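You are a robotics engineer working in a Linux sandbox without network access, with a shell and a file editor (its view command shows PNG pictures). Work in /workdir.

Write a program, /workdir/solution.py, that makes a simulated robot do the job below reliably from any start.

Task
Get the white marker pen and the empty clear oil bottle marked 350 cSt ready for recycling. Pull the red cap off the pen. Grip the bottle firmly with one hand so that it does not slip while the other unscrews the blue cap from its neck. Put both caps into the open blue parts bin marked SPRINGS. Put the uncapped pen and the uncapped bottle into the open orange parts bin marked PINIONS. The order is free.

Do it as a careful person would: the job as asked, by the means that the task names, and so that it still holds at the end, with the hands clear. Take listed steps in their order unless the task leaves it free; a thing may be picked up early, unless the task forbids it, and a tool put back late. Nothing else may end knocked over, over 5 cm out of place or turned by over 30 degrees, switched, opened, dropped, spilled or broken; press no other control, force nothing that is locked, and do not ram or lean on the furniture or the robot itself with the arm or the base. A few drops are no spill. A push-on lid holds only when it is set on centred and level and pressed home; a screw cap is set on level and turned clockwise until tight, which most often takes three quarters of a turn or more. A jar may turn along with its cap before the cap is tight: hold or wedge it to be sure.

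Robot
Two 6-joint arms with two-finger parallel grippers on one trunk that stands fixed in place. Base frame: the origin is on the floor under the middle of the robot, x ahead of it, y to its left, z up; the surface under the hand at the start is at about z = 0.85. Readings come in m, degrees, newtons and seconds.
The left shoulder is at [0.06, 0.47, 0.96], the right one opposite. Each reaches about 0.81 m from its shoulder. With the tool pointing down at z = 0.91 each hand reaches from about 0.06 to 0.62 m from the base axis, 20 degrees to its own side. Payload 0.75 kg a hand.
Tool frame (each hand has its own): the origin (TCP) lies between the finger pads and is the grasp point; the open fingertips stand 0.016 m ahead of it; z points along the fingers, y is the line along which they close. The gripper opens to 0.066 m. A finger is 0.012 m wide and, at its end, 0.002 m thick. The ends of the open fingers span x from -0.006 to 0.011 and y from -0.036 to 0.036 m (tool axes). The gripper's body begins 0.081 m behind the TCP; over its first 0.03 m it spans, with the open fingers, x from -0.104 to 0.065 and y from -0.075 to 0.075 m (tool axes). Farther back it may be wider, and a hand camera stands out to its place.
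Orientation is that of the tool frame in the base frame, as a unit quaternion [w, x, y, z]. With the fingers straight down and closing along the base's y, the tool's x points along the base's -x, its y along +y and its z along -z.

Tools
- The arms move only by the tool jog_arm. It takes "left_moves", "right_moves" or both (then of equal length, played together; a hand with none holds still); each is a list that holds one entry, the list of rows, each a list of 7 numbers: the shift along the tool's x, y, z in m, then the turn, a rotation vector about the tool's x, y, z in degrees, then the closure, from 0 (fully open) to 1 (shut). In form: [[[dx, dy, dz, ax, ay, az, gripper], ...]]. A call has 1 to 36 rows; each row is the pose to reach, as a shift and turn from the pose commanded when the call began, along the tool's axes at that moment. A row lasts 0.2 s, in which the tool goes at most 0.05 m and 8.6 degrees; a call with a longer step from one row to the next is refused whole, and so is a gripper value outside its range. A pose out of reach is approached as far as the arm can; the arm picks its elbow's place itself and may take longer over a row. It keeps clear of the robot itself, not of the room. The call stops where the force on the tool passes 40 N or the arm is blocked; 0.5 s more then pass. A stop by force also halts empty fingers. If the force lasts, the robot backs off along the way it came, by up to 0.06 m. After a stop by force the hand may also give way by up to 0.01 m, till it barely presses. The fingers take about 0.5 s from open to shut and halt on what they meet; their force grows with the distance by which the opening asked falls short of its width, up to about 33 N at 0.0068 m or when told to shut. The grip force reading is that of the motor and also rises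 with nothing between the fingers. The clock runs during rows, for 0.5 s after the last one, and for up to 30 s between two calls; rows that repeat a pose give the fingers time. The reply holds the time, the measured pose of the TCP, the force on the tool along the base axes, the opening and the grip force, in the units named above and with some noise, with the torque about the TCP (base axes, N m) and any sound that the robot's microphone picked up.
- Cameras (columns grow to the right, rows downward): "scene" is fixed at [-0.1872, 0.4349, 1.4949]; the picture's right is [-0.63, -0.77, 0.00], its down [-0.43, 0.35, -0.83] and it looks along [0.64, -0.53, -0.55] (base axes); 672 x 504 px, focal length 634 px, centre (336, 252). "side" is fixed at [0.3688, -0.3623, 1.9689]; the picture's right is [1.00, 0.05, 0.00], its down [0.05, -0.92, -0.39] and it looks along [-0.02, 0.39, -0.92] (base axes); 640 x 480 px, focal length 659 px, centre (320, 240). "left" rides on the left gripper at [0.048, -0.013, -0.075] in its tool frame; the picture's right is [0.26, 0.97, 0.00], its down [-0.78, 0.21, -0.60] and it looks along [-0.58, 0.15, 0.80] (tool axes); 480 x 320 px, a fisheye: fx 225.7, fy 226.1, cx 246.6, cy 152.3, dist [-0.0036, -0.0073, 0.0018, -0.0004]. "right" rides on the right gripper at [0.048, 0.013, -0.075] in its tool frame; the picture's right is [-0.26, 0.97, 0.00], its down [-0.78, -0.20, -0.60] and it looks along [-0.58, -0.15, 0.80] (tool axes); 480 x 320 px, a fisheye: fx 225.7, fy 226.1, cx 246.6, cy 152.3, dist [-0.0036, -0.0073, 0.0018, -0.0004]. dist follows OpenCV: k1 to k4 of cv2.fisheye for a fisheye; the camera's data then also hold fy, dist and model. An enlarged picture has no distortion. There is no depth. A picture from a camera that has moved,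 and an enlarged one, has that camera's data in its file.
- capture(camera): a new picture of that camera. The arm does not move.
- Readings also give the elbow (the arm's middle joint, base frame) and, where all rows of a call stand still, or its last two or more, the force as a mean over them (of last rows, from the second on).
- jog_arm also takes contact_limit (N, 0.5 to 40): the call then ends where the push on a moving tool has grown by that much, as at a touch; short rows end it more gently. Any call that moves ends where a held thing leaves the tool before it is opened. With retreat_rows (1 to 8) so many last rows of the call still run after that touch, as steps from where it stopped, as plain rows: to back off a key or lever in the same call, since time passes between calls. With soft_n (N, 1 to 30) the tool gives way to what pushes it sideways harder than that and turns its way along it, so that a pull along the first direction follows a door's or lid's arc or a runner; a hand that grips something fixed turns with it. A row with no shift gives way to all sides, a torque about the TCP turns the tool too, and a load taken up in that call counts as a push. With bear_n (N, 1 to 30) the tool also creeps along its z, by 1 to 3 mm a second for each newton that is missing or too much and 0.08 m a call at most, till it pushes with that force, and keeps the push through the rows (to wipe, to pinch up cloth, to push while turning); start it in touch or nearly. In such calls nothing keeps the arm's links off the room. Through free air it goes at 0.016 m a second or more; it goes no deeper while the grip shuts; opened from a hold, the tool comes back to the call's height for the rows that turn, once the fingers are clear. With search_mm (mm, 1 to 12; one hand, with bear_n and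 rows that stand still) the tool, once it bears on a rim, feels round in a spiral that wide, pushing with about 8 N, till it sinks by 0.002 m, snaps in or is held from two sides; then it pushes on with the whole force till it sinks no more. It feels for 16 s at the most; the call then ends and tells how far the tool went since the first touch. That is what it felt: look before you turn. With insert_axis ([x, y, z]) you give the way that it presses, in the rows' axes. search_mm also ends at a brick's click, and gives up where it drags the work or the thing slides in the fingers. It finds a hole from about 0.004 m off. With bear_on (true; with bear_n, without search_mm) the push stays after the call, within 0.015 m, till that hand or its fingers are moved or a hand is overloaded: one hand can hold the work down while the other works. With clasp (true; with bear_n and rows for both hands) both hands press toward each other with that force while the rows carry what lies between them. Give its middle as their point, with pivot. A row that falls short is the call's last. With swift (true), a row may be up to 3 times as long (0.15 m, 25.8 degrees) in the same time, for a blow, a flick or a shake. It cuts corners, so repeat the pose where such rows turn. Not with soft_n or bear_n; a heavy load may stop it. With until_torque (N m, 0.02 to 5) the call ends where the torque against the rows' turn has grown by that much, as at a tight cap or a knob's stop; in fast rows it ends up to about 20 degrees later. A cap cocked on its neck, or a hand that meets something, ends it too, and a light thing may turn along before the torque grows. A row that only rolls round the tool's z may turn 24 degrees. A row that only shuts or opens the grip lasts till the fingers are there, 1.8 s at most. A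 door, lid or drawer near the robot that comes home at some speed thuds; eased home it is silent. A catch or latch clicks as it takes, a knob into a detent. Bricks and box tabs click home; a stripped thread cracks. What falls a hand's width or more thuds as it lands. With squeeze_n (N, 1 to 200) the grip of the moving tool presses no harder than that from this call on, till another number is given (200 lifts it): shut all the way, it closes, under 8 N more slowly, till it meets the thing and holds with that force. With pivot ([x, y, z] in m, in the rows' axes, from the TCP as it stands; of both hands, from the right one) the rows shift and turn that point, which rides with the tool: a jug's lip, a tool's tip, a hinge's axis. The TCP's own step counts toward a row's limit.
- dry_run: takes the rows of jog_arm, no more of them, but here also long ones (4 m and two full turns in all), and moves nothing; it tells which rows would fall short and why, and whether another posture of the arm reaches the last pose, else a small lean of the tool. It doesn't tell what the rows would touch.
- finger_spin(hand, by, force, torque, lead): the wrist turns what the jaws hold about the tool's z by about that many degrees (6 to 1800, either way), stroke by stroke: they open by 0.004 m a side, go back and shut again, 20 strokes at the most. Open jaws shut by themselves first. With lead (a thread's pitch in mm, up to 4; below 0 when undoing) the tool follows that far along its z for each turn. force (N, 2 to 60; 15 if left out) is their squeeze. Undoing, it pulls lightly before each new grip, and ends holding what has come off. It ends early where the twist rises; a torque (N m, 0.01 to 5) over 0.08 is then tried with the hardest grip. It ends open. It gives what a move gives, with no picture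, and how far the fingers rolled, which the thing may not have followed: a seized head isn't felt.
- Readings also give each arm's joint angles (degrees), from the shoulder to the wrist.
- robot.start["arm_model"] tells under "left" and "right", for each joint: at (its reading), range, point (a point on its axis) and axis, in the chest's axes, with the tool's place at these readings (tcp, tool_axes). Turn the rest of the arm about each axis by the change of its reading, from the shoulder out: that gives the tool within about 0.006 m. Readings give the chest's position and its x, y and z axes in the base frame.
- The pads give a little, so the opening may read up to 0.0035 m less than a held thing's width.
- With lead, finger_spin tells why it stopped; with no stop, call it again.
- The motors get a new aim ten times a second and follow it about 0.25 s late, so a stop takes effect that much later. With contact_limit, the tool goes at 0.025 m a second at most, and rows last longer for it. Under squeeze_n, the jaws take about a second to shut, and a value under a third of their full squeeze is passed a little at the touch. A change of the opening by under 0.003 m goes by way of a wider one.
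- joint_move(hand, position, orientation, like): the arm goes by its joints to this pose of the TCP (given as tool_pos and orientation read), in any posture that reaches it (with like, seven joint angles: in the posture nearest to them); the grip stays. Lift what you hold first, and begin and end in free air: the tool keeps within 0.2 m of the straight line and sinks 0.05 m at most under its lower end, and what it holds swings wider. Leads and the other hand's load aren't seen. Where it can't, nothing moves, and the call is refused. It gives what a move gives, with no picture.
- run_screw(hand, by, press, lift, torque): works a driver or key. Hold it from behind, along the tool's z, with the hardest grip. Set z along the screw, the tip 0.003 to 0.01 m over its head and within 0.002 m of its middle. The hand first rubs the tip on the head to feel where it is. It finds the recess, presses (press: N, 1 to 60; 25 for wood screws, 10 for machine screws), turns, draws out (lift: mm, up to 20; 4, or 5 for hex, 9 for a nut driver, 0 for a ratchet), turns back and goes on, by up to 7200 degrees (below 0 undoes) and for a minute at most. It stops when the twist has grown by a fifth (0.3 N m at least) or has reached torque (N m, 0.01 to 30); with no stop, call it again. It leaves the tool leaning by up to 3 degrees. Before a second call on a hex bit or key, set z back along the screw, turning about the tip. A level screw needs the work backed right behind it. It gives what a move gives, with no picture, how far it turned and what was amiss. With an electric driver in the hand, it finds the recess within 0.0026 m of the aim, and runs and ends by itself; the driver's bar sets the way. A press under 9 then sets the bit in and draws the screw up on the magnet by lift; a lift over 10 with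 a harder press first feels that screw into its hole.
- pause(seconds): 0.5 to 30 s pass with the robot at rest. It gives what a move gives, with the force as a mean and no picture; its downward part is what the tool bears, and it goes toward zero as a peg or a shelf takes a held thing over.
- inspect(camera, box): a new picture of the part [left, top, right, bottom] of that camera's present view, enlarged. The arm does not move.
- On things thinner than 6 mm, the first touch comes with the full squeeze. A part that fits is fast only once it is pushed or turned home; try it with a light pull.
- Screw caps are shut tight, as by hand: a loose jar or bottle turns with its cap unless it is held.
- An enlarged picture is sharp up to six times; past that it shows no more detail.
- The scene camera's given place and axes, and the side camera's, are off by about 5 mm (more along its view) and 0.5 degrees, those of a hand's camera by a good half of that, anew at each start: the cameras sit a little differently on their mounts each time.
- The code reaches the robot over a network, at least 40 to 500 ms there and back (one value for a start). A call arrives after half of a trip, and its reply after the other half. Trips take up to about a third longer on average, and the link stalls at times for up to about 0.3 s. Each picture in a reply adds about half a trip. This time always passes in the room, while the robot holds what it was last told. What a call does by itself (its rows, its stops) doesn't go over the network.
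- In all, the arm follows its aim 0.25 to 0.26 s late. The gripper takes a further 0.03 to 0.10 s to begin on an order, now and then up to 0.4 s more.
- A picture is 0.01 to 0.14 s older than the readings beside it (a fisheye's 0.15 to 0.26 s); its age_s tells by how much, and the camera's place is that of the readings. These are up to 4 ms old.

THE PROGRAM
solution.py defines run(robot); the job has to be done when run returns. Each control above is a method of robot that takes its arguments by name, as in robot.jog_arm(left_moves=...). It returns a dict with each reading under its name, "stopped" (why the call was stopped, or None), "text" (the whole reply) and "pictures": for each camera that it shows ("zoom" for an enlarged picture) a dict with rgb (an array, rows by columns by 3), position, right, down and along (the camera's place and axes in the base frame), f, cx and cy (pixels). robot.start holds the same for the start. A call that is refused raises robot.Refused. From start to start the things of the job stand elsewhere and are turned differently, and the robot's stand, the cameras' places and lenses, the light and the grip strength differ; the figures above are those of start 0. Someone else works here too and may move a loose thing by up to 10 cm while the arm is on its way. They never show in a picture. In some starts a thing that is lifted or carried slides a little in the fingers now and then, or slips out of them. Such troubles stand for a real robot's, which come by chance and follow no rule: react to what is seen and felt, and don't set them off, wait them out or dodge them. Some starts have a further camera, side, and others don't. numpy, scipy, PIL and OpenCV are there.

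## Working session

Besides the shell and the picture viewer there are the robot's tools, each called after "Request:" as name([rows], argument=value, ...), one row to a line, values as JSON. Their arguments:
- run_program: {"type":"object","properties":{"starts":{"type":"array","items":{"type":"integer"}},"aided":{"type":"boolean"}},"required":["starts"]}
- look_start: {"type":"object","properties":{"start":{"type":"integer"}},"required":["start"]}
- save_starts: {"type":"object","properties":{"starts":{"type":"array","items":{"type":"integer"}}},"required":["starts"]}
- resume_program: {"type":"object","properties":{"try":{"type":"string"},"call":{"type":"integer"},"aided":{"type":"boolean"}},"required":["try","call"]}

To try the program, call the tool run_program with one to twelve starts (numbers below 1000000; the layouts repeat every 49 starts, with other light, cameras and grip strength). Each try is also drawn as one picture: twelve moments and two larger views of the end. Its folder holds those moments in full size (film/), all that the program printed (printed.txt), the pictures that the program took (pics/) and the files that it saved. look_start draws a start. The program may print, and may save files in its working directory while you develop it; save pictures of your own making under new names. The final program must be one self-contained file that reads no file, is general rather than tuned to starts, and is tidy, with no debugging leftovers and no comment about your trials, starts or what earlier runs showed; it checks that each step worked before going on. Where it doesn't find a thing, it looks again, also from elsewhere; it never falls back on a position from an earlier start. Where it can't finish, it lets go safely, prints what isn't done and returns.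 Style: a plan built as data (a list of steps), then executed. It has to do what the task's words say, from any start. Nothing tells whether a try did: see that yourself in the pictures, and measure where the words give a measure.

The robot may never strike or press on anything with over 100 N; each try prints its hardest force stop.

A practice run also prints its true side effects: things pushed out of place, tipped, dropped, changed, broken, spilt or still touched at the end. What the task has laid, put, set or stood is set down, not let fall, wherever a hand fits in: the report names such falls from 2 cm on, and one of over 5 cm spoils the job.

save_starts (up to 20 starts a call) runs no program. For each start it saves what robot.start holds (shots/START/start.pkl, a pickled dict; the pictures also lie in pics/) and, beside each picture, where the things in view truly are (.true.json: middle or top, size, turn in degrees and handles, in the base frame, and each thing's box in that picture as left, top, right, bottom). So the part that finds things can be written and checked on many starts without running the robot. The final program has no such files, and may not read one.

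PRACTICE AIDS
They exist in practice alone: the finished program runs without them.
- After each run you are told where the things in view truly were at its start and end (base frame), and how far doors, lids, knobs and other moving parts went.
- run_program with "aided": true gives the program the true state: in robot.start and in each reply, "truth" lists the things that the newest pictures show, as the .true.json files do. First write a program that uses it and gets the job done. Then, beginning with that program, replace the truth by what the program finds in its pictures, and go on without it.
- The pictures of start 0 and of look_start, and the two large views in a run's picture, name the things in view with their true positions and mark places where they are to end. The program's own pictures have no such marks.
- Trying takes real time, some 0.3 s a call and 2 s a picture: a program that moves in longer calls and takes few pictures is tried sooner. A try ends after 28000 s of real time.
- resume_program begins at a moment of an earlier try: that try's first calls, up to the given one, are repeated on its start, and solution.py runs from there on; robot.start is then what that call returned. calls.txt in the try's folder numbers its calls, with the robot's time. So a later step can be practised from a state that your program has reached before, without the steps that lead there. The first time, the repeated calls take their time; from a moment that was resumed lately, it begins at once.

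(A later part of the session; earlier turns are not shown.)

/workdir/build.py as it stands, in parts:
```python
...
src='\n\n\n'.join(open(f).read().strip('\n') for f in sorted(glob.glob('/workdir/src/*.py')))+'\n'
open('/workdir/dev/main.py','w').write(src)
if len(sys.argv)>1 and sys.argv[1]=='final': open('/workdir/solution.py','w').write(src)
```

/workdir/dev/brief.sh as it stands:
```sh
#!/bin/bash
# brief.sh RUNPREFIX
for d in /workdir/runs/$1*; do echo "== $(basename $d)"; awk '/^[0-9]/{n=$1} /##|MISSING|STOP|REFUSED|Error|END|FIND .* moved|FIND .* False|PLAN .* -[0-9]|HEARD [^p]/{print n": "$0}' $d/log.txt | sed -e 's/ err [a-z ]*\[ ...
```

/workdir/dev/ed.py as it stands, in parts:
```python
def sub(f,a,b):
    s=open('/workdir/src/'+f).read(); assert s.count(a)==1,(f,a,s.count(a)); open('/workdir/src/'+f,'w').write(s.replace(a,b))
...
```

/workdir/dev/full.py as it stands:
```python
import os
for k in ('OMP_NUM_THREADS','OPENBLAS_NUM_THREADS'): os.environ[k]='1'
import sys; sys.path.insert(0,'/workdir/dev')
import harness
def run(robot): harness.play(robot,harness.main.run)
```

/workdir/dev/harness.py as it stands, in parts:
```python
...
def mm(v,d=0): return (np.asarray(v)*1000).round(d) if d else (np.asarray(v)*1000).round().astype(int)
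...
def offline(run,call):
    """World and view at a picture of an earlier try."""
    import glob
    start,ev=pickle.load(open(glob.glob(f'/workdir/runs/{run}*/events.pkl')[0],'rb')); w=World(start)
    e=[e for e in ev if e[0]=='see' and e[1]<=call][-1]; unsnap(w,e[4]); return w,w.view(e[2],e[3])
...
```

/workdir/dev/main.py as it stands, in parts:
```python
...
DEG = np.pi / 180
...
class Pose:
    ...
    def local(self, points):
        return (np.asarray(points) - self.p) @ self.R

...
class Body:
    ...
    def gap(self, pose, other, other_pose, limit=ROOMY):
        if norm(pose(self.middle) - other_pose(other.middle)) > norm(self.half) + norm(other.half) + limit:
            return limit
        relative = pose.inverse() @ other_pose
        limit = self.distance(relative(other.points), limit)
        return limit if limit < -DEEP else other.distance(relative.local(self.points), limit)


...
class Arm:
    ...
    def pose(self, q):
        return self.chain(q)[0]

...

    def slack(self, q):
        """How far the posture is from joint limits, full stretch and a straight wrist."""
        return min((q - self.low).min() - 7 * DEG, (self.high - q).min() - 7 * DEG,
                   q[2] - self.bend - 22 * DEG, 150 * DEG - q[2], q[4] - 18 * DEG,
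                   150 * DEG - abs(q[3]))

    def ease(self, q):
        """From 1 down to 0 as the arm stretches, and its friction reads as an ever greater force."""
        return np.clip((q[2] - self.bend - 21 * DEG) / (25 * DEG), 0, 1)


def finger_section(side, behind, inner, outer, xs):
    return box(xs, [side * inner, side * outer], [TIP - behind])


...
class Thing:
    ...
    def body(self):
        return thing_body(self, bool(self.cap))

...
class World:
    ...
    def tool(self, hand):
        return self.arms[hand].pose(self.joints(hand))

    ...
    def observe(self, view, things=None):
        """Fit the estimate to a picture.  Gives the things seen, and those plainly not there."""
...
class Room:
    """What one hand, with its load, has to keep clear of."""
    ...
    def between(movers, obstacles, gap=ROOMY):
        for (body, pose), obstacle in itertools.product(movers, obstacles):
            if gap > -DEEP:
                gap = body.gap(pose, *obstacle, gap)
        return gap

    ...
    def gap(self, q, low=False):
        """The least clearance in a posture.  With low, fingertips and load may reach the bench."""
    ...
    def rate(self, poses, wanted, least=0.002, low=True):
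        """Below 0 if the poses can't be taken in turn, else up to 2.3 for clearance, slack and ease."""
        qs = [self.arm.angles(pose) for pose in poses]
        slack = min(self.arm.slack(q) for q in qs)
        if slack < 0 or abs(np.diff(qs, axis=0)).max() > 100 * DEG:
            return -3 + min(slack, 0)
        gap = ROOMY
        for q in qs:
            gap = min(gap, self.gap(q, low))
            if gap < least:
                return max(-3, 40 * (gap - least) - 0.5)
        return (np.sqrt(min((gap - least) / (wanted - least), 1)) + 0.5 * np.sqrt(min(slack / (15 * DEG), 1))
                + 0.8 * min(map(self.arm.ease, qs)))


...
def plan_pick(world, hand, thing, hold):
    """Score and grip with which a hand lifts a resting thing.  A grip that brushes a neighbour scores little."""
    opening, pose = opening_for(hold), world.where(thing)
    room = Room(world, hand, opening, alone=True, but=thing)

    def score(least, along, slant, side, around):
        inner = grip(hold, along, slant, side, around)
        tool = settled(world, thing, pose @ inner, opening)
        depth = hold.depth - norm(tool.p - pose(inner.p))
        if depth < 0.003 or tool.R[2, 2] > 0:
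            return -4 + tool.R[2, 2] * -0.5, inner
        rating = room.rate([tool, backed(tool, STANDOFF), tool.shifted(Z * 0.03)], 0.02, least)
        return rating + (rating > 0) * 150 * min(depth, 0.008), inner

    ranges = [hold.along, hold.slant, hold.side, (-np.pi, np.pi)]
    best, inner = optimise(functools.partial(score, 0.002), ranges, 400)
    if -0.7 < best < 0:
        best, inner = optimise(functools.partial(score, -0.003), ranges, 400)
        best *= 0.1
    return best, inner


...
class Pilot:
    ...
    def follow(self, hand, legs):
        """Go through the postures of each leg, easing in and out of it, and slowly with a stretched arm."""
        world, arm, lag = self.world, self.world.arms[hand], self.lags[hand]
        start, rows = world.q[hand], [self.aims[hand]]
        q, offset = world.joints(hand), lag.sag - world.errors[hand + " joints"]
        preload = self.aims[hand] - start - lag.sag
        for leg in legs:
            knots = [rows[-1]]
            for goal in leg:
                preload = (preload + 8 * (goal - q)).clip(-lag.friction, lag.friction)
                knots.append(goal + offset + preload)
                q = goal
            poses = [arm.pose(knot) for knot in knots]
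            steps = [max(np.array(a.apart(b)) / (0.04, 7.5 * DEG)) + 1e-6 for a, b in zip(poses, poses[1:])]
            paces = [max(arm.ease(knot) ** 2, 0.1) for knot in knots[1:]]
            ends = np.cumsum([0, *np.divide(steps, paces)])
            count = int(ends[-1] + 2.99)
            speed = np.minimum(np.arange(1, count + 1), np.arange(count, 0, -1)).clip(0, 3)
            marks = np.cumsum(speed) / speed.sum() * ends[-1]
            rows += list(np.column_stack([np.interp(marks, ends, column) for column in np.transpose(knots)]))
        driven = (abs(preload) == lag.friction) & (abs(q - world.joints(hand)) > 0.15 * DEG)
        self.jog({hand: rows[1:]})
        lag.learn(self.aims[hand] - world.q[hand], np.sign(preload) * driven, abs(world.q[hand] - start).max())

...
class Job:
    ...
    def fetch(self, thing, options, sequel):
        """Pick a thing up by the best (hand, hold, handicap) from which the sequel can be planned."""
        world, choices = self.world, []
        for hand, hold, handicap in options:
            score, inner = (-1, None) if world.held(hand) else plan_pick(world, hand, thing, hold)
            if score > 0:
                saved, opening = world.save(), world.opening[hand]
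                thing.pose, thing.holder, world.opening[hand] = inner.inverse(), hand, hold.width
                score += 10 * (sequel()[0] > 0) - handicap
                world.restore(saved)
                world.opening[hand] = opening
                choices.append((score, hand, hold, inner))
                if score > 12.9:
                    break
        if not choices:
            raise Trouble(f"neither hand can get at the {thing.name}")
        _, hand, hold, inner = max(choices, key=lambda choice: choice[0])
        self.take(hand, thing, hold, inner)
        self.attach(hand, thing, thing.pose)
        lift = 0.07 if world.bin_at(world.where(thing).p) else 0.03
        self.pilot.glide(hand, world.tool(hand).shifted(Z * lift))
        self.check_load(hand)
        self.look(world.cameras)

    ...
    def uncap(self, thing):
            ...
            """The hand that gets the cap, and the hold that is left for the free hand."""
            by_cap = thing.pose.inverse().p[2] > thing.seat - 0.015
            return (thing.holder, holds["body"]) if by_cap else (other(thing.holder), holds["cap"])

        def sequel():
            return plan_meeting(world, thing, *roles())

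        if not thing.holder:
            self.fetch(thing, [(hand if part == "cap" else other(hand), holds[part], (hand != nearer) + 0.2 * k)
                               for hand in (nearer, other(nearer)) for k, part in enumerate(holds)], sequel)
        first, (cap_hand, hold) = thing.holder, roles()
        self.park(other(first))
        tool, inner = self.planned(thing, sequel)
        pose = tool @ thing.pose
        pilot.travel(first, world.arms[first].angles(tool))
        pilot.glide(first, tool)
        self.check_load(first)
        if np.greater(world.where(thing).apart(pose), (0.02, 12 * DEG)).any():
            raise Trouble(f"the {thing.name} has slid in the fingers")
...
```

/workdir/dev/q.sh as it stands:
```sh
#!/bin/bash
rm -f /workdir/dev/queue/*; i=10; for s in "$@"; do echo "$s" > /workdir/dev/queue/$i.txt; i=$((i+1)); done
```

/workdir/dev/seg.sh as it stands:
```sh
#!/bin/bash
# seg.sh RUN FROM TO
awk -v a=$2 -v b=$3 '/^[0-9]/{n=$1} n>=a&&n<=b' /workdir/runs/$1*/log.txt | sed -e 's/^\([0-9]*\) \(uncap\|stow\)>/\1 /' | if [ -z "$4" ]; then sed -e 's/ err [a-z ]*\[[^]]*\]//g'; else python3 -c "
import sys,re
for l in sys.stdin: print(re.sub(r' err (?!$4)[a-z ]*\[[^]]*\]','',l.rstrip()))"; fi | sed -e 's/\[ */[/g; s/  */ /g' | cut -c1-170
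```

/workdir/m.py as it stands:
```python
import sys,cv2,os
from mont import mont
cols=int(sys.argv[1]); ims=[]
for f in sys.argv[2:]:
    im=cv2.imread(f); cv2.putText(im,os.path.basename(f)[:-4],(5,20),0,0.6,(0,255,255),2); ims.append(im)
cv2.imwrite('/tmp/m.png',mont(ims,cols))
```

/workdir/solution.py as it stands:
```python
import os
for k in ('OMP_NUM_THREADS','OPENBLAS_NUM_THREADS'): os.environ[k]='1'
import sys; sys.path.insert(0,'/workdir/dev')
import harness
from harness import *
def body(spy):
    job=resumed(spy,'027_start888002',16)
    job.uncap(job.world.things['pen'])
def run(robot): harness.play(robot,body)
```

```bash
cd /workdir/dev && export OMP_NUM_THREADS=1 && cat > /tmp/e6.py <<'EOF'
import sys; sys.path.insert(0,'/workdir/dev')
from ed import *
sub('f_motion.py','''            paces = [max(arm.ease(knot) ** 2, 0.1) for knot in knots[1:]]
            ends = np.cumsum([0, *np.divide(steps, paces)])
''','''            ends = np.cumsum([0] + steps)
''')
sub('f_motion.py','"""Go through the postures of each leg, easing in and out of it, and slowly with a stretched arm."""','"""Go through the postures of each leg, easing in and out of it."""')
between('a_geometry.py','    def slack(self, q):','def finger_section','''    def slack(self, q):
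        """How far the posture is from joint limits, a straight wrist and a stretched arm.

        Near full stretch the joints' friction reads as a force great enough to stop a move.
        """
        return min((q - self.low).min() - 7 * DEG, (self.high - q).min() - 7 * DEG,
                   q[2] - self.bend - 31 * DEG, 150 * DEG - q[2], q[4] - 18 * DEG,
                   150 * DEG - abs(q[3]))


''')
sub('e_plan.py','''        return (np.sqrt(min((gap - least) / (wanted - least), 1)) + 0.5 * np.sqrt(min(slack / (15 * DEG), 1))
                + 0.8 * min(map(self.arm.ease, qs)))
''','''        return np.sqrt(min((gap - least) / (wanted - least), 1)) + 0.5 * np.sqrt(min(slack / (15 * DEG), 1))
''')
sub('e_plan.py','else up to 2.3 for clearance, slack and ease.','else up to 1.5 for clearance and slack.')
sub('g_job.py','if score > 12.9:','if score > 12.1:')
EOF
python3 /tmp/e6.py; python3 ../build.py; awk 'length>115{print FILENAME": "FNR": "length}' main.py; grep -n "ease(" main.py | grep -v release
(timeout 500 python3 t25.py 6 16 20 24 6 16 20 14 9 23 15 > /tmp/p_a.txt 2>&1 &); timeout 300 python3 t26.py 0 pen 40 | awk '{ok=0; for(i=1;i<=NF;i++) if($i ~ /^f[0-9]/ && $(i-1)>0.3) ok=1; if(!ok) print}'; sleep 200; cat /tmp/p_a.txt
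```

```text
39 blu gap 14 pen [46. -6.] | lcap -3.51 | rcap  0.14 f65 | lbod -0.06 | rbod -0.74
 0 blu gap 20 pen [51. -6.] | lcap -3.51 | rcap -0.71 | lbod -0.07 | rbod -3.51
29 blu gap 10 pen [46. -6.] | lcap -3.51 | rcap  0.14 f55 | lbod  0.14 f36 | rbod  0.10 f39
 6 | pen rcap f33 g3 m3.3 f69 r8.4 f50 r8.0 f62 | bottle lbod f114 g12 m2.7 f79 r8.1 f49 r7.8 f48
16 | pen rbod f35 g11 m3.3 f72 r6.0 f39 RELEASE FAIL | bottle lbod f46 g8 m2.8 f65 r8.3 f72 r7.9 f82
20 | pen rcap f36 g3 m3.3 f65 r8.4 f66 r8.0 f81 | bottle lbod f110 g12 m2.7 f66 r8.2 f50 r7.8 f46
24 | pen lbod f36 g23 m3.3 f74 r8.3 f92 r8.2 f73 | bottle lbod f116 g12 m2.8 f64 r8.2 f89 r7.8 f84
 6 | pen rcap f44 g-2 m3.3 f71 r8.4 f57 r8.0 f79 | bottle lbod f114 g12 m2.7 f59 r8.1 f62 r7.7 f43
16 | pen rbod f36 g11 m3.3 f67 r6.0 f36 RELEASE FAIL | bottle lbod f45 g8 m2.8 f69 r8.4 f79 r7.9 f77
20 | pen rcap f34 g3 m3.2 f68 r8.4 f63 r8.1 f79 | bottle lbod f110 g12 m2.7 f65 r8.4 f48 r7.8 f48
14 | pen rcap f46 g4 m3.3 f64 r8.4 f73 r8.0 f84 | bottle lbod f91 g12 m2.7 f64 r8.4 f72 r7.8 f54
 9 | pen rcap f67 g28 m3.3 f68 r8.3 f46 r7.9 f79 | bottle lbod f99 g12 m2.7 f67 r7.6 f34 r7.8 f98
23 | pen rcap f56 g28 m3.3 f70 r8.2 f45 r8.1 f93 | bottle lbod f88 g12 m2.8 f70 r8.3 f48 r7.8 f104
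15 | pen rcap f70 g22 m2.9 f64 r8.4 f86 r8.0 f46 | bottle lbod f107 g12 m2.8 f65 r8.2 f96 r7.8 f41
```

```bash
cd /workdir/dev && export OMP_NUM_THREADS=1 && cat > /tmp/e7.py <<'EOF'
import sys; sys.path.insert(0,'/workdir/dev')
from ed import *
sub('e_plan.py','if -0.7 < best < 0:','if -1.2 < best < 0:')
sub('g_job.py','''            self.fetch(thing, [(hand if part == "cap" else other(hand), holds[part], (hand != nearer) + 0.2 * k)
                               for hand in (nearer, other(nearer)) for k, part in enumerate(holds)], sequel)
''','''            options = [(hand if part == "cap" else other(hand), holds[part], 3 * (hand != nearer) + 0.2 * k)
                       for hand in (nearer, other(nearer)) for k, part in enumerate(holds)]
            self.fetch(thing, options, sequel)
''')
EOF
python3 /tmp/e7.py; python3 ../build.py; awk 'length>115{print FILENAME": "FNR": "length}' main.py
(timeout 500 python3 t25.py 6 16 20 24 6 16 6 16 > /tmp/p_a.txt 2>&1 &); timeout 300 python3 t26.py 0 pen 40 | awk '{ok=0; for(i=1;i<=NF;i++) if($i ~ /^f[0-9]/ && $(i-1)>0.3) ok=1; if(!ok) print}';  timeout 300 python3 t26.py 5 pen 40 | awk '{ok=0; for(i=1;i<=NF;i++) if($i ~ /^f[0-9]/ && $(i-1)>0.3) ok=1; if(!ok) print}'; sleep 60; cat /tmp/p_a.txt
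```

```text
39 blu gap 14 pen [46. -6.] | lcap -3.51 | rcap  0.12 f49 | lbod -0.06 | rbod  0.09 f38
 0 blu gap 20 pen [51. -6.] | lcap -3.51 | rcap  0.09 f41 | lbod -0.35 | rbod -3.14
29 blu gap 10 pen [46. -6.] | lcap -3.51 | rcap  0.14 f54 | lbod  0.14 f38 | rbod  0.08 f37
33 blu gap 13 pen [51. -6.] | lcap -3.51 | rcap  0.20 f66 | lbod -0.35 | rbod -3.13
40 blu gap 9 pen [ 46. -11.] | lcap -3.51 | rcap  0.15 f76 | lbod -3.51 | rbod  0.16 f44
 8 blu gap 13 pen [46. -6.] | lcap -3.52 | rcap  0.18 f78 | lbod  0.21 f46 | rbod -0.06
 6 blu gap 14 pen [51. -6.] | lcap -3.51 | rcap -0.05 | lbod -0.35 | rbod -3.16
 6 | pen rcap f33 g3 m3.3 f69 r8.4 f50 r8.0 f62 | bottle lbod f114 g12 m2.7 f79 r8.1 f49 r7.8 f48
16 | pen rcap f43 g-2 m3.3 f76 r8.5 f64 r8.1 f106 | bottle lbod f46 g8 m2.8 f65 r8.3 f72 r7.8 f82
20 | pen rcap f36 g3 m3.3 f65 r8.4 f66 r8.0 f81 | bottle lbod f110 g12 m2.7 f66 r8.2 f50 r7.8 f46
24 | pen lbod f36 g23 m3.3 f74 r8.3 f92 r8.2 f73 | bottle lbod f116 g12 m2.8 f64 r8.2 f89 r7.8 f84
 6 | pen rcap f44 g-2 m3.3 f71 r8.4 f57 r8.0 f79 | bottle lbod f114 g12 m2.7 f59 r8.1 f62 r7.7 f43
16 | pen rcap f44 g-2 m3.0 f68 r8.4 f81 r8.0 f109 | bottle lbod f46 g8 m2.8 f66 r8.2 f66 r7.7 f81
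 6 | pen rcap f34 g3 m3.3 f74 r8.3 f57 r8.0 f77 | bottle lbod f115 g12 m2.8 f65 r8.1 f51 r7.8 f42
```

```bash
cd /workdir && cp dev/full.py solution.py; dev/q.sh
```

```text
(no output)
```

Request:
run_program(starts=[4916,98016,14706,196006,24524,34320], aided=true)

```text
start 4916: the program ran to its end; ended at 219 s after 150 calls; force stops 0; side effects: none; picture: runs/029_start4916/film.png
truly, at the start (base frame, m): marker pen middle [0.46, -0.059, 0.858], turned 0.0 degrees; marker cap middle [0.46, -0.112, 0.859], turned 0.0 degrees; parts bin middle [0.358, -0.124, 0.875], turned -88.0 degrees; parts bin middle [0.36, 0.202, 0.875], turned -115.0 degrees; damper oil bottle middle [0.482, 0.102, 0.905], turned -93.0 degrees; oil bottle cap middle [0.481, 0.103, 0.956], turned -93.0 degrees; wheel hub middle [0.599, 0.004, 0.904], turned to 0.0 degrees (shut 0.0, open 360.0); rear axle middle [0.599, 0.042, 0.904], turned to 0.0 degrees (shut 0.0, open 360.0); pinion gear middle [0.621, 0.017, 0.907], turned to -0.0 degrees (shut 0.0, open 360.0); plus battery plug middle [0.672, 0.085, 0.913], turned -69.0 degrees; spur gear middle [0.61, -0.254, 0.859], turned -90.0 degrees
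truly, at the end (base frame, m): marker pen middle [0.364, 0.237, 0.863], turned 73.0 degrees; marker cap middle [0.311, -0.118, 0.863], turned 0.0 degrees; parts bin middle [0.33, -0.123, 0.875], turned -89.0 degrees; parts bin middle [0.361, 0.204, 0.875], turned -114.0 degrees; damper oil bottle middle [0.369, 0.191, 0.873], turned -112.0 degrees; oil bottle cap middle [0.35, -0.119, 0.862], turned 44.0 degrees; lap timer reset key middle [0.608, 0.627, 0.866], slid to -0.0 (shut 0.0, open 0.001); lap timer start key middle [0.608, 0.653, 0.866], slid to -0.0 (shut 0.0, open 0.001); battery pack middle [0.6, 0.47, 0.862], turned -83.0 degrees; pocket lap timer middle [0.62, 0.64, 0.859], turned -90.0 degrees; dusting brush middle [0.588, -0.444, 0.858], turned -20.0 degrees; microfibre cloth middle [0.623, -0.737, 0.853], its own corners [[0.513, -0.644, 0.853], [0.528, -0.841, 0.853], [0.726, -0.826, 0.856], [0.711, -0.63, 0.853]], 100% lying open; sponge middle [0.7, -0.55, 0.869]; battery pack middle [0.668, 0.425, 0.862], turned -86.0 degrees; spur gear middle [0.61, -0.304, 0.859], turned -90.0 degrees
truly, parts that move: wheel hub turns from 0 (shut) to 360 (open) degrees: 0 at the start, 0 to 0 on the way, 0 at the end; rear axle turns from 0 (shut) to 360 (open) degrees: 0 at the start, 0 to 0 on the way, 0 at the end; pinion gear turns from 0 (shut) to 360 (open) degrees: -0 at the start, -0 to -0 on the way, -0 at the end; lap timer reset key slides from 0 (shut) to 1 (open) mm: -0 at the start, -0 to -0 on the way, -0 at the end; lap timer start key slides from 0 (shut) to 1 (open) mm: -0 at the start, -0 to -0 on the way, -0 at the end; transmitter power switch slides from 0 (shut) to 10 (open) mm: 0 at the start, 0 to 0 on the way, 0 at the end; tie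 rod turns from -15 (shut) to 15 (open) degrees: 0 at the start, 0 to 0 on the way, 0 at the end
Done: both caps are in the blue bin, the pen and the bottle in the orange bin.

start 98016: the program ran to its end; ended at 268 s after 153 calls; force stops 0; side effects: none; picture: runs/029_start98016/film.png
truly, at the start (base frame, m): marker pen middle [0.46, -0.059, 0.858], turned 0.0 degrees; marker cap middle [0.46, -0.112, 0.859], turned 0.0 degrees; parts bin middle [0.358, -0.124, 0.875], turned -88.0 degrees; parts bin middle [0.36, 0.202, 0.875], turned -115.0 degrees; damper oil bottle middle [0.482, 0.102, 0.905], turned -93.0 degrees; oil bottle cap middle [0.481, 0.103, 0.956], turned -93.0 degrees; rear axle middle [0.599, 0.042, 0.904], turned to 0.0 degrees (shut 0.0, open 360.0); wheel hub middle [0.599, 0.004, 0.904], turned to 0.0 degrees (shut 0.0, open 360.0); pinion gear middle [0.621, 0.017, 0.907], turned to -0.0 degrees (shut 0.0, open 360.0); plus battery lead middle [0.703, 0.078, 0.914]; spur gear middle [0.61, -0.254, 0.859], turned -90.0 degrees; car stand middle [0.69, 0.056, 0.877], turned -90.0 degrees; model car chassis middle [0.723, 0.05, 0.918], turned -90.0 degrees; cleaning swab middle [0.665, 0.302, 0.855], turned -22.0 degrees
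truly, at the end (base frame, m): marker pen middle [0.369, 0.227, 0.863], turned 79.0 degrees; marker cap middle [0.33, -0.129, 0.863], turned 3.0 degrees; parts bin middle [0.358, -0.125, 0.875], turned -88.0 degrees; parts bin middle [0.359, 0.203, 0.875], turned -113.0 degrees; damper oil bottle middle [0.362, 0.195, 0.873], turned 85.0 degrees; oil bottle cap middle [0.37, -0.118, 0.862], turned 162.0 degrees; lap timer reset key middle [0.608, 0.627, 0.866], slid to -0.0 (shut 0.0, open 0.001); battery pack middle [0.6, 0.47, 0.862], turned -83.0 degrees; pocket lap timer middle [0.62, 0.64, 0.859], turned -90.0 degrees; dusting brush middle [0.588, -0.444, 0.858], turned -20.0 degrees; microfibre cloth middle [0.623, -0.737, 0.853], its own corners [[0.513, -0.644, 0.853], [0.528, -0.841, 0.853], [0.726, -0.826, 0.856], [0.711, -0.63, 0.853]], 100% lying open; battery pack middle [0.668, 0.425, 0.862], turned -86.0 degrees; kitchen scale tare button middle [0.654, 0.785, 0.869], slid to -0.0 (shut 0.0, open 0.002)
truly, parts that move: rear axle turns from 0 (shut) to 360 (open) degrees: 0 at the start, 0 to 0 on the way, 0 at the end; wheel hub turns from 0 (shut) to 360 (open) degrees: 0 at the start, 0 to 0 on the way, 0 at the end; pinion gear turns from 0 (shut) to 360 (open) degrees: -0 at the start, -0 to -0 on the way, -0 at the end; tie rod turns from -15 (shut) to 15 (open) degrees: 0 at the start, 0 to 0 on the way, 0 at the end; lap timer reset key slides from 0 (shut) to 1 (open) mm: -0 at the start, -0 to -0 on the way, -0 at the end; transmitter steering wheel turns from 0 (shut) to 35 (open) degrees: 0 at the start, 0 to 0 on the way, 0 at the end; kitchen scale tare button slides from 0 (shut) to 2 (open) mm: -0 at the start, -0 to -0 on the way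, -0 at the end
Done: both caps are in the blue bin, the pen and the bottle in the orange bin.

start 14706: the program ran to its end; ended at 220 s after 151 calls; force stops 0; side effects: none; picture: runs/029_start14706/film.png
truly, at the start (base frame, m): marker pen middle [0.51, -0.059, 0.858], turned 0.0 degrees; marker cap middle [0.51, -0.112, 0.859], turned 0.0 degrees; parts bin middle [0.397, -0.125, 0.875], turned -80.0 degrees; parts bin middle [0.389, 0.038, 0.875], turned 83.0 degrees; damper oil bottle middle [0.445, 0.246, 0.905], turned -77.0 degrees; oil bottle cap middle [0.445, 0.246, 0.955], turned -77.0 degrees; wheel hub middle [0.649, 0.004, 0.904], turned to 0.0 degrees (shut 0.0, open 360.0); rear axle middle [0.649, 0.042, 0.904], turned to 0.0 degrees (shut 0.0, open 360.0); pinion gear middle [0.671, 0.017, 0.907], turned to -0.0 degrees (shut 0.0, open 360.0)
truly, at the end (base frame, m): marker pen middle [0.385, 0.069, 0.863], turned 84.0 degrees; marker cap middle [0.38, -0.119, 0.863], turned 6.0 degrees; parts bin middle [0.394, -0.124, 0.875], turned -82.0 degrees; parts bin middle [0.388, 0.041, 0.875], turned 84.0 degrees; damper oil bottle middle [0.378, 0.035, 0.873], turned -93.0 degrees; oil bottle cap middle [0.423, -0.107, 0.862], turned 158.0 degrees; lap timer reset key middle [0.658, 0.627, 0.866], slid to -0.0 (shut 0.0, open 0.001); lap timer start key middle [0.658, 0.653, 0.866], slid to -0.0 (shut 0.0, open 0.001); battery pack middle [0.65, 0.47, 0.862], turned -83.0 degrees; dusting brush middle [0.638, -0.444, 0.858], turned -20.0 degrees; pocket lap timer middle [0.67, 0.64, 0.859], turned -90.0 degrees; microfibre cloth middle [0.673, -0.737, 0.853], its own corners [[0.563, -0.644, 0.853],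 [0.578, -0.841, 0.853], [0.776, -0.827, 0.856], [0.761, -0.63, 0.853]], 100% lying open
truly, parts that move: wheel hub turns from 0 (shut) to 360 (open) degrees: 0 at the start, 0 to 0 on the way, 0 at the end; rear axle turns from 0 (shut) to 360 (open) degrees: 0 at the start, 0 to 0 on the way, 0 at the end; pinion gear turns from 0 (shut) to 360 (open) degrees: -0 at the start, -0 to -0 on the way, -0 at the end; lap timer reset key slides from 0 (shut) to 1 (open) mm: -0 at the start, -0 to -0 on the way, -0 at the end; lap timer start key slides from 0 (shut) to 1 (open) mm: -0 at the start, -0 to -0 on the way, -0 at the end; tie rod turns from -15 (shut) to 15 (open) degrees: 0 at the start, 0 to 0 on the way, 0 at the end
Done: both caps are in the blue bin, the pen and the bottle in the orange bin.

start 196006: the program ran to its end; ended at 229 s after 149 calls; force stops 0; side effects: none; picture: runs/029_start196006/film.png
truly, at the start (base frame, m): marker pen middle [0.51, -0.059, 0.858], turned 0.0 degrees; marker cap middle [0.51, -0.112, 0.859], turned 0.0 degrees; parts bin middle [0.397, -0.125, 0.875], turned -80.0 degrees; parts bin middle [0.389, 0.038, 0.875], turned 83.0 degrees; damper oil bottle middle [0.445, 0.246, 0.905], turned -77.0 degrees; oil bottle cap middle [0.445, 0.246, 0.955], turned -77.0 degrees; rear axle middle [0.649, 0.042, 0.904], turned to 0.0 degrees (shut 0.0, open 360.0); wheel hub middle [0.649, 0.004, 0.904], turned to 0.0 degrees (shut 0.0, open 360.0); pinion gear middle [0.671, 0.017, 0.907], turned to -0.0 degrees (shut 0.0, open 360.0)
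truly, at the end (base frame, m): marker pen middle [0.397, 0.061, 0.863], turned 75.0 degrees; marker cap middle [0.39, -0.123, 0.862], turned -6.0 degrees; parts bin middle [0.396, -0.125, 0.875], turned -81.0 degrees; parts bin middle [0.389, 0.035, 0.875], turned 83.0 degrees; damper oil bottle middle [0.38, 0.03, 0.872], turned 76.0 degrees; oil bottle cap middle [0.433, -0.119, 0.862], turned -13.0 degrees; lap timer reset key middle [0.658, 0.627, 0.866], slid to -0.0 (shut 0.0, open 0.001); lap timer start key middle [0.658, 0.653, 0.866], slid to -0.0 (shut 0.0, open 0.001); battery pack middle [0.65, 0.47, 0.862], turned -83.0 degrees; pocket lap timer middle [0.67, 0.64, 0.859], turned -90.0 degrees; dusting brush middle [0.638, -0.444, 0.858], turned -20.0 degrees; microfibre cloth middle [0.673, -0.737, 0.853], its own corners [[0.563, -0.644, 0.853], [0.578, -0.841, 0.853], [0.776, -0.827, 0.856], [0.761, -0.63, 0.853]], 100% lying open
truly, parts that move: rear axle turns from 0 (shut) to 360 (open) degrees: 0 at the start, 0 to 0 on the way, 0 at the end; wheel hub turns from 0 (shut) to 360 (open) degrees: 0 at the start, 0 to 0 on the way, 0 at the end; pinion gear turns from 0 (shut) to 360 (open) degrees: -0 at the start, -0 to -0 on the way, -0 at the end; lap timer reset key slides from 0 (shut) to 1 (open) mm: -0 at the start, -0 to -0 on the way, -0 at the end; lap timer start key slides from 0 (shut) to 1 (open) mm: -0 at the start, -0 to -0 on the way, -0 at the end; car power switch slides from 0 (shut) to 4 (open) mm: 0 at the start, 0 to 0 on the way, 0 at the end
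Done: both caps are in the blue bin, the pen and the bottle in the orange bin.

start 24524: the program ran to its end; ended at 233 s after 149 calls; force stops 0; side effects: none; picture: runs/029_start24524/film.png
truly, at the start (base frame, m): marker pen middle [0.46, -0.109, 0.858], turned 0.0 degrees; marker cap middle [0.46, -0.162, 0.859], turned 0.0 degrees; parts bin middle [0.348, -0.192, 0.875], turned -119.0 degrees; parts bin middle [0.298, 0.116, 0.875], turned 135.0 degrees; damper oil bottle middle [0.431, 0.272, 0.905], turned -50.0 degrees; oil bottle cap middle [0.431, 0.272, 0.955], turned -50.0 degrees; wheel hub middle [0.599, -0.046, 0.904], turned to 0.0 degrees (shut 0.0, open 360.0); rear axle middle [0.599, -0.008, 0.904], turned to 0.0 degrees (shut 0.0, open 360.0); pinion gear middle [0.621, -0.033, 0.907], turned to -0.0 degrees (shut 0.0, open 360.0); plus battery plug middle [0.672, 0.035, 0.913], turned -69.0 degrees; cleaning swab middle [0.665, 0.252, 0.855], turned -22.0 degrees; battery pack middle [0.6, 0.42, 0.862], turned -83.0 degrees
truly, at the end (base frame, m): marker pen middle [0.277, 0.131, 0.862], turned -51.0 degrees; marker cap middle [0.334, -0.18, 0.863], turned 145.0 degrees; parts bin middle [0.347, -0.193, 0.875], turned -119.0 degrees; parts bin middle [0.296, 0.117, 0.875], turned 135.0 degrees; damper oil bottle middle [0.3, 0.117, 0.872], turned -49.0 degrees; oil bottle cap middle [0.366, -0.203, 0.862], turned -72.0 degrees; lap timer reset key middle [0.608, 0.577, 0.866], slid to -0.0 (shut 0.0, open 0.001); lap timer start key middle [0.608, 0.603, 0.866], slid to -0.0 (shut 0.0, open 0.001); dusting brush middle [0.588, -0.494, 0.858], turned -20.0 degrees; pocket lap timer middle [0.62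, 0.59, 0.859], turned -90.0 degrees; battery pack middle [0.6, 0.42, 0.862], turned -83.0 degrees; kitchen scale tare button middle [0.654, 0.735, 0.869], slid to -0.0 (shut 0.0, open 0.002); transmitter steering wheel middle [0.767, 0.53, 1.005], turned to 0.0 degrees (shut 0.0, open 35.0); spur gear middle [0.61, -0.354, 0.859], turned -90.0 degrees; microfibre cloth middle [0.623, -0.787, 0.853], its own corners [[0.513, -0.694, 0.853], [0.528, -0.89, 0.853], [0.726, -0.876, 0.856], [0.711, -0.68, 0.853]], 100% lying open; parts tray middle [0.61, -0.33, 0.863], turned -90.0 degrees
truly, parts that move: wheel hub turns from 0 (shut) to 360 (open) degrees: 0 at the start, 0 to 0 on the way, 0 at the end; rear axle turns from 0 (shut) to 360 (open) degrees: 0 at the start, 0 to 0 on the way, 0 at the end; pinion gear turns from 0 (shut) to 360 (open) degrees: -0 at the start, -0 to -0 on the way, -0 at the end; lap timer reset key slides from 0 (shut) to 1 (open) mm: -0 at the start, -0 to -0 on the way, -0 at the end; lap timer start key slides from 0 (shut) to 1 (open) mm: -0 at the start, -0 to -0 on the way, -0 at the end; kitchen scale tare button slides from 0 (shut) to 2 (open) mm: -0 at the start, -0 to -0 on the way, -0 at the end; transmitter steering wheel turns from 0 (shut) to 35 (open) degrees: 0 at the start, 0 to 0 on the way, 0 at the end; tie rod turns from -15 (shut) to 15 (open) degrees: 0 at the start, 0 to 0 on the way, 0 at the end
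Done: both caps are in the blue bin, the pen and the bottle in the orange bin.

start 34320: the program ran to its end; ended at 268 s after 149 calls; force stops 0; side effects: none; picture: runs/029_start34320/film.png
truly, at the start (base frame, m): marker pen middle [0.51, -0.059, 0.858], turned 0.0 degrees; marker cap middle [0.51, -0.112, 0.859], turned 0.0 degrees; parts bin middle [0.417, -0.093, 0.875], turned 10.0 degrees; parts bin middle [0.446, 0.102, 0.875], turned -115.0 degrees; damper oil bottle middle [0.506, 0.286, 0.905], turned -162.0 degrees; oil bottle cap middle [0.506, 0.286, 0.955], turned -162.0 degrees; wheel hub middle [0.649, 0.004, 0.904], turned to 0.0 degrees (shut 0.0, open 360.0); rear axle middle [0.649, 0.042, 0.904], turned to 0.0 degrees (shut 0.0, open 360.0); pinion gear middle [0.671, 0.017, 0.907], turned to -0.0 degrees (shut 0.0, open 360.0)
truly, at the end (base frame, m): marker pen middle [0.466, 0.13, 0.862], turned 68.0 degrees; marker cap middle [0.41, -0.073, 0.862], turned 80.0 degrees; parts bin middle [0.417, -0.093, 0.875], turned 10.0 degrees; parts bin middle [0.446, 0.104, 0.875], turned -119.0 degrees; damper oil bottle middle [0.447, 0.104, 0.873], turned 70.0 degrees; oil bottle cap middle [0.413, -0.115, 0.862], turned -77.0 degrees; lap timer reset key middle [0.658, 0.627, 0.866], slid to -0.0 (shut 0.0, open 0.001); lap timer start key middle [0.658, 0.653, 0.866], slid to -0.0 (shut 0.0, open 0.001); battery pack middle [0.65, 0.47, 0.862], turned -83.0 degrees; pocket lap timer middle [0.67, 0.64, 0.859], turned -90.0 degrees; dusting brush middle [0.638, -0.444, 0.858], turned -20.0 degrees; microfibre cloth middle [0.673, -0.737, 0.853], its own corners [[0.563, -0.644, 0.853], [0.578, -0.841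, 0.853], [0.776, -0.827, 0.856], [0.761, -0.63, 0.853]], 100% lying open
truly, parts that move: wheel hub turns from 0 (shut) to 360 (open) degrees: 0 at the start, 0 to 0 on the way, 0 at the end; rear axle turns from 0 (shut) to 360 (open) degrees: 0 at the start, 0 to 0 on the way, 0 at the end; pinion gear turns from 0 (shut) to 360 (open) degrees: -0 at the start, -0 to -0 on the way, -0 at the end; lap timer reset key slides from 0 (shut) to 1 (open) mm: -0 at the start, -0 to -0 on the way, -0 at the end; lap timer start key slides from 0 (shut) to 1 (open) mm: -0 at the start, -0 to -0 on the way, -0 at the end; transmitter steering wheel turns from 0 (shut) to 35 (open) degrees: 0 at the start, 0 to 0 on the way, 0 at the end
Done: both caps are in the blue bin, the pen and the bottle in the orange bin.
```

```bash
cd /workdir; dev/brief.sh 029 150 | grep -v END; dev/seg.sh 029_start4916 1 20 pen; for r in 98016 14706 196006 34320; do echo == $r; grep -E "PLAN pick.*pen|TRUE bin" runs/029_start$r/log.txt | head -8; done
```

```text
== 029_start14706
2:    PLAN pick left pen -3.51 0s
2:    PLAN pick left pen -3.51 0s
2:    PLAN pick right pen -3.26 0s
151: ## Done: both caps are in the blue bin, the pen and the bottle in the orange bin.
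== 029_start196006
2:    PLAN pick left pen -3.51 0s
2:    PLAN pick left pen -3.51 0s
2:    PLAN pick right pen -3.29 0s
149: ## Done: both caps are in the blue bin, the pen and the bottle in the orange bin.
== 029_start24524
2:    PLAN pick left pen -3.51 0s
2:    PLAN pick left pen -3.51 0s
149: ## Done: both caps are in the blue bin, the pen and the bottle in the orange bin.
== 029_start34320
2:    PLAN pick left pen -3.51 0s
2:    PLAN pick left pen -3.51 0s
2:    PLAN pick right pen -3.51 0s
149: ## Done: both caps are in the blue bin, the pen and the bottle in the orange bin.
== 029_start4916
2:    PLAN pick left pen -0.07 1s
2:    PLAN pick left pen -3.51 0s
17:    seen orange bin,bottle MISSING blue bin
19:    FIND blue bin True 2s at [ 344 -130  875] z[-0.  0.  1.] ev 0.27 moved [-23   2   0] 
70:    PLAN pick right bottle -3.54 0s
70:    PLAN pick left bottle -3.54 0s
150: ## Done: both caps are in the blue bin, the pen and the bottle in the orange bin.
== 029_start98016
2:    PLAN pick right pen -0.05 1s
2:    PLAN pick left pen -3.51 0s
153: ## Done: both caps are in the blue bin, the pen and the bottle in the orange bin.
1 locate>look scene
 TRUE pen at [460 -59 858] 0.0 90
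 TRUE bin at [358 -124 875] -88.0
 TRUE bin at [360 202 875] -115.0
 TRUE bottle at [482 102 905] -93.0 2
 seen blue bin,orange bin,bottle,pen err pen[12 -10 0]
2 locate>look side
 seen blue bin,orange bin,bottle,pen err pen[12 -9 0]
 PLAN pick right pen 0.11 1s
 PLAN meeting pen right 2.90 5s
 PLAN pick left pen -0.07 1s
 PLAN pick left pen -3.51 0s
 PLAN pick right pen 1.03 1s
 PLAN meeting pen left 3.27 5s
3 fetch>take>make_way>park>travel L15 p[378 588 1115] F[-10 -6 -7] w65.9 t27
4 fetch>take>travel R15 p[461 -132 921] F[-16 -13 -1] w33.0 t30
5 fetch>take>confirm>look right
 seen orange bin,bottle,pen tool[9 -10 -1] err pen[12 -8 0]
6 fetch>take>confirm>look scene
 seen orange bin,bottle
7 fetch>take>confirm>look side
 seen blue bin,orange bin,bottle,pen err pen[12 -8 0]
8 fetch>take>glide R3 p[454 -117 896] F[4 4 7] w33.0 t33
 TRUE bin at [348 -123 875] -87.0
 off [-1 0 2] 0.5deg
9 fetch>take>confirm>look right
 seen orange bin,bottle,pen err pen[12 -7 0]
10 fetch>take>glide R3 p[459 -115 877] F[4 4 6] w33.0 t34
 TRUE bin at [339 -123 875] -88.0
11 fetch>take>glide R3 p[459 -115 868] F[-12 -11 7] w33.2 t36
 TRUE bin at [336 -122 875] -89.0
 off [0 -1 2] 0.1deg
12 fetch>take>shut>jaws R3 p[460 -115 867] F[-14 -12 5] w15.5 t37
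13 fetch>glide R4 p[458 -116 885] F[-2 -2 -9] w15.5 t38
14 fetch>glide R3 p[460 -115 896] F[-2 -1 -9] w15.5 t40
15 fetch>check_load>look right
 seen bottle,pen[1 0 -2] err pen[10 -8 1]
16 fetch>look scene
 seen orange bin,bottle err pen[10 -8 0]
17 fetch>look side
 seen orange bin,bottle MISSING blue bin err pen[9 -8 0]
18 fetch>look left
 seen err pen[9 -8 0]
19 fetch>look right
 seen bottle,pen err pen[9 -7 1]
 FIND blue bin True 2s at [344 -130 875] z[-0. 0. 1.] ev 0.27 moved [-23 2 0] err pen[9 -7 1]
 PLAN meeting pen right 2.97 2s
20 travel R13 p[422 -116 1012] F[8 8 -3] w15.5 t49
== 98016
   TRUE bin at [ 358 -124  875] -88.0
   TRUE bin at [360 202 875] -115.0
   PLAN pick right pen -0.05 1s
   PLAN pick left pen 1.43 0s
   PLAN pick left pen -3.51 0s
   PLAN pick right pen 1.24 0s
== 14706
   TRUE bin at [ 397 -125  875] -80.0
   TRUE bin at [389  38 875] 83.0
   PLAN pick right pen 0.16 2s
   PLAN pick left pen -3.51 0s
   PLAN pick left pen -3.51 0s
   PLAN pick right pen -3.26 0s
   TRUE bin at [ 394 -125  875] -81.0
   TRUE bin at [388  41 875] 84.0
== 196006
   TRUE bin at [ 397 -125  875] -80.0
   TRUE bin at [389  38 875] 83.0
   PLAN pick right pen 1.01 1s
   PLAN pick left pen -3.51 0s
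   PLAN pick left pen -3.51 0s
   PLAN pick right pen -3.29 0s
== 34320
   TRUE bin at [417 -93 875] 10.0
   TRUE bin at [446 102 875] -115.0
   PLAN pick right pen 1.23 0s
   PLAN pick left pen -3.51 0s
   PLAN pick left pen -3.51 0s
   PLAN pick right pen -3.51 0s
```

```bash
cd /workdir/dev && export OMP_NUM_THREADS=1 && python3 - <<'EOF'
from harness import *
log,lag=pickle.load(open('/workdir/runs/029_start4916/log.pkl','rb'))
w,v=offline('029_start4916',7); w.observe(v); h='right'; arm=w.arms[h]
R=Room(w,h,.033,alone=True,but=w.things['pen']); b=w.things['blue bin']; print(mm(b.pose.p),mm(w.things['pen'].pose.p))
qs=[l[5]+w.errors['right joints'] for l in lag if l[1]==h and l[0] in(4,8,10,11)]
for a,c in zip(qs,qs[1:]):
    for t in (0,.33,.66,1):
        q=a+t*(c-a); tool=arm.pose(q); pts=tool(R.body.points); 
        bp=b.pose(b.body().points); d=np.maximum.reduceat(R.body.planes[:,:3]@tool.local(bp).T+R.body.planes[:,3:],R.body.first); k=np.unravel_index(d.argmin(),d.shape)
        print(mm(tool.p),'gap',mm(R.gap(q,True),1),'solid',k[0],'at tool',mm(tool.local(bp[k[1]])),'bin',mm(b.pose.local(bp[k[1]])))
print(tool.R.round(2))
EOF
cd ..; python3 m.py 2 runs/029_start4916/ov/00{5,9}_right.jpg runs/029_start4916/ov/00{6_scene,7_side}.jpg
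```

```text
[ 368 -132  875] [472 -67 858]
[ 470 -145  926] gap 11.7 solid 1 at tool [18 29 21] bin [-32 -75  25]
[ 468 -140  918] gap 6.9 solid 1 at tool [14 27 13] bin [-24 -75  25]
[ 467 -135  910] gap 1.8 solid 1 at tool [10 25  5] bin [-16 -75  25]
[ 465 -130  902] gap -3.6 solid 1 at tool [ 6 22 -3] bin [ -8 -75  25]
[ 465 -130  902] gap -3.6 solid 1 at tool [ 6 22 -3] bin [ -8 -75  25]
[ 467 -129  895] gap -4.2 solid 1 at tool [-1 23 -9] bin [  0 -75  25]
[ 468 -129  889] gap -4.4 solid 1 at tool [ -1  24 -15] bin [  0 -75  25]
[ 470 -128  883] gap -4.7 solid 1 at tool [ -9  25 -21] bin [  8 -75  25]
[ 470 -128  883] gap -4.7 solid 1 at tool [ -9  25 -21] bin [  8 -75  25]
[ 470 -128  880] gap -2.9 solid 1 at tool [-10  24 -24] bin [  8 -75  25]
[ 470 -128  877] gap -1.7 solid 3 at tool [ 14  23 -29] bin [-16 -75  25]
[ 470 -129  874] gap -2.9 solid 3 at tool [ -2  23 -30] bin [  0 -75  25]
[[ 0.  -1.   0.1]
 [-1.  -0.   0.1]
 [-0.1 -0.1 -1. ]]
```

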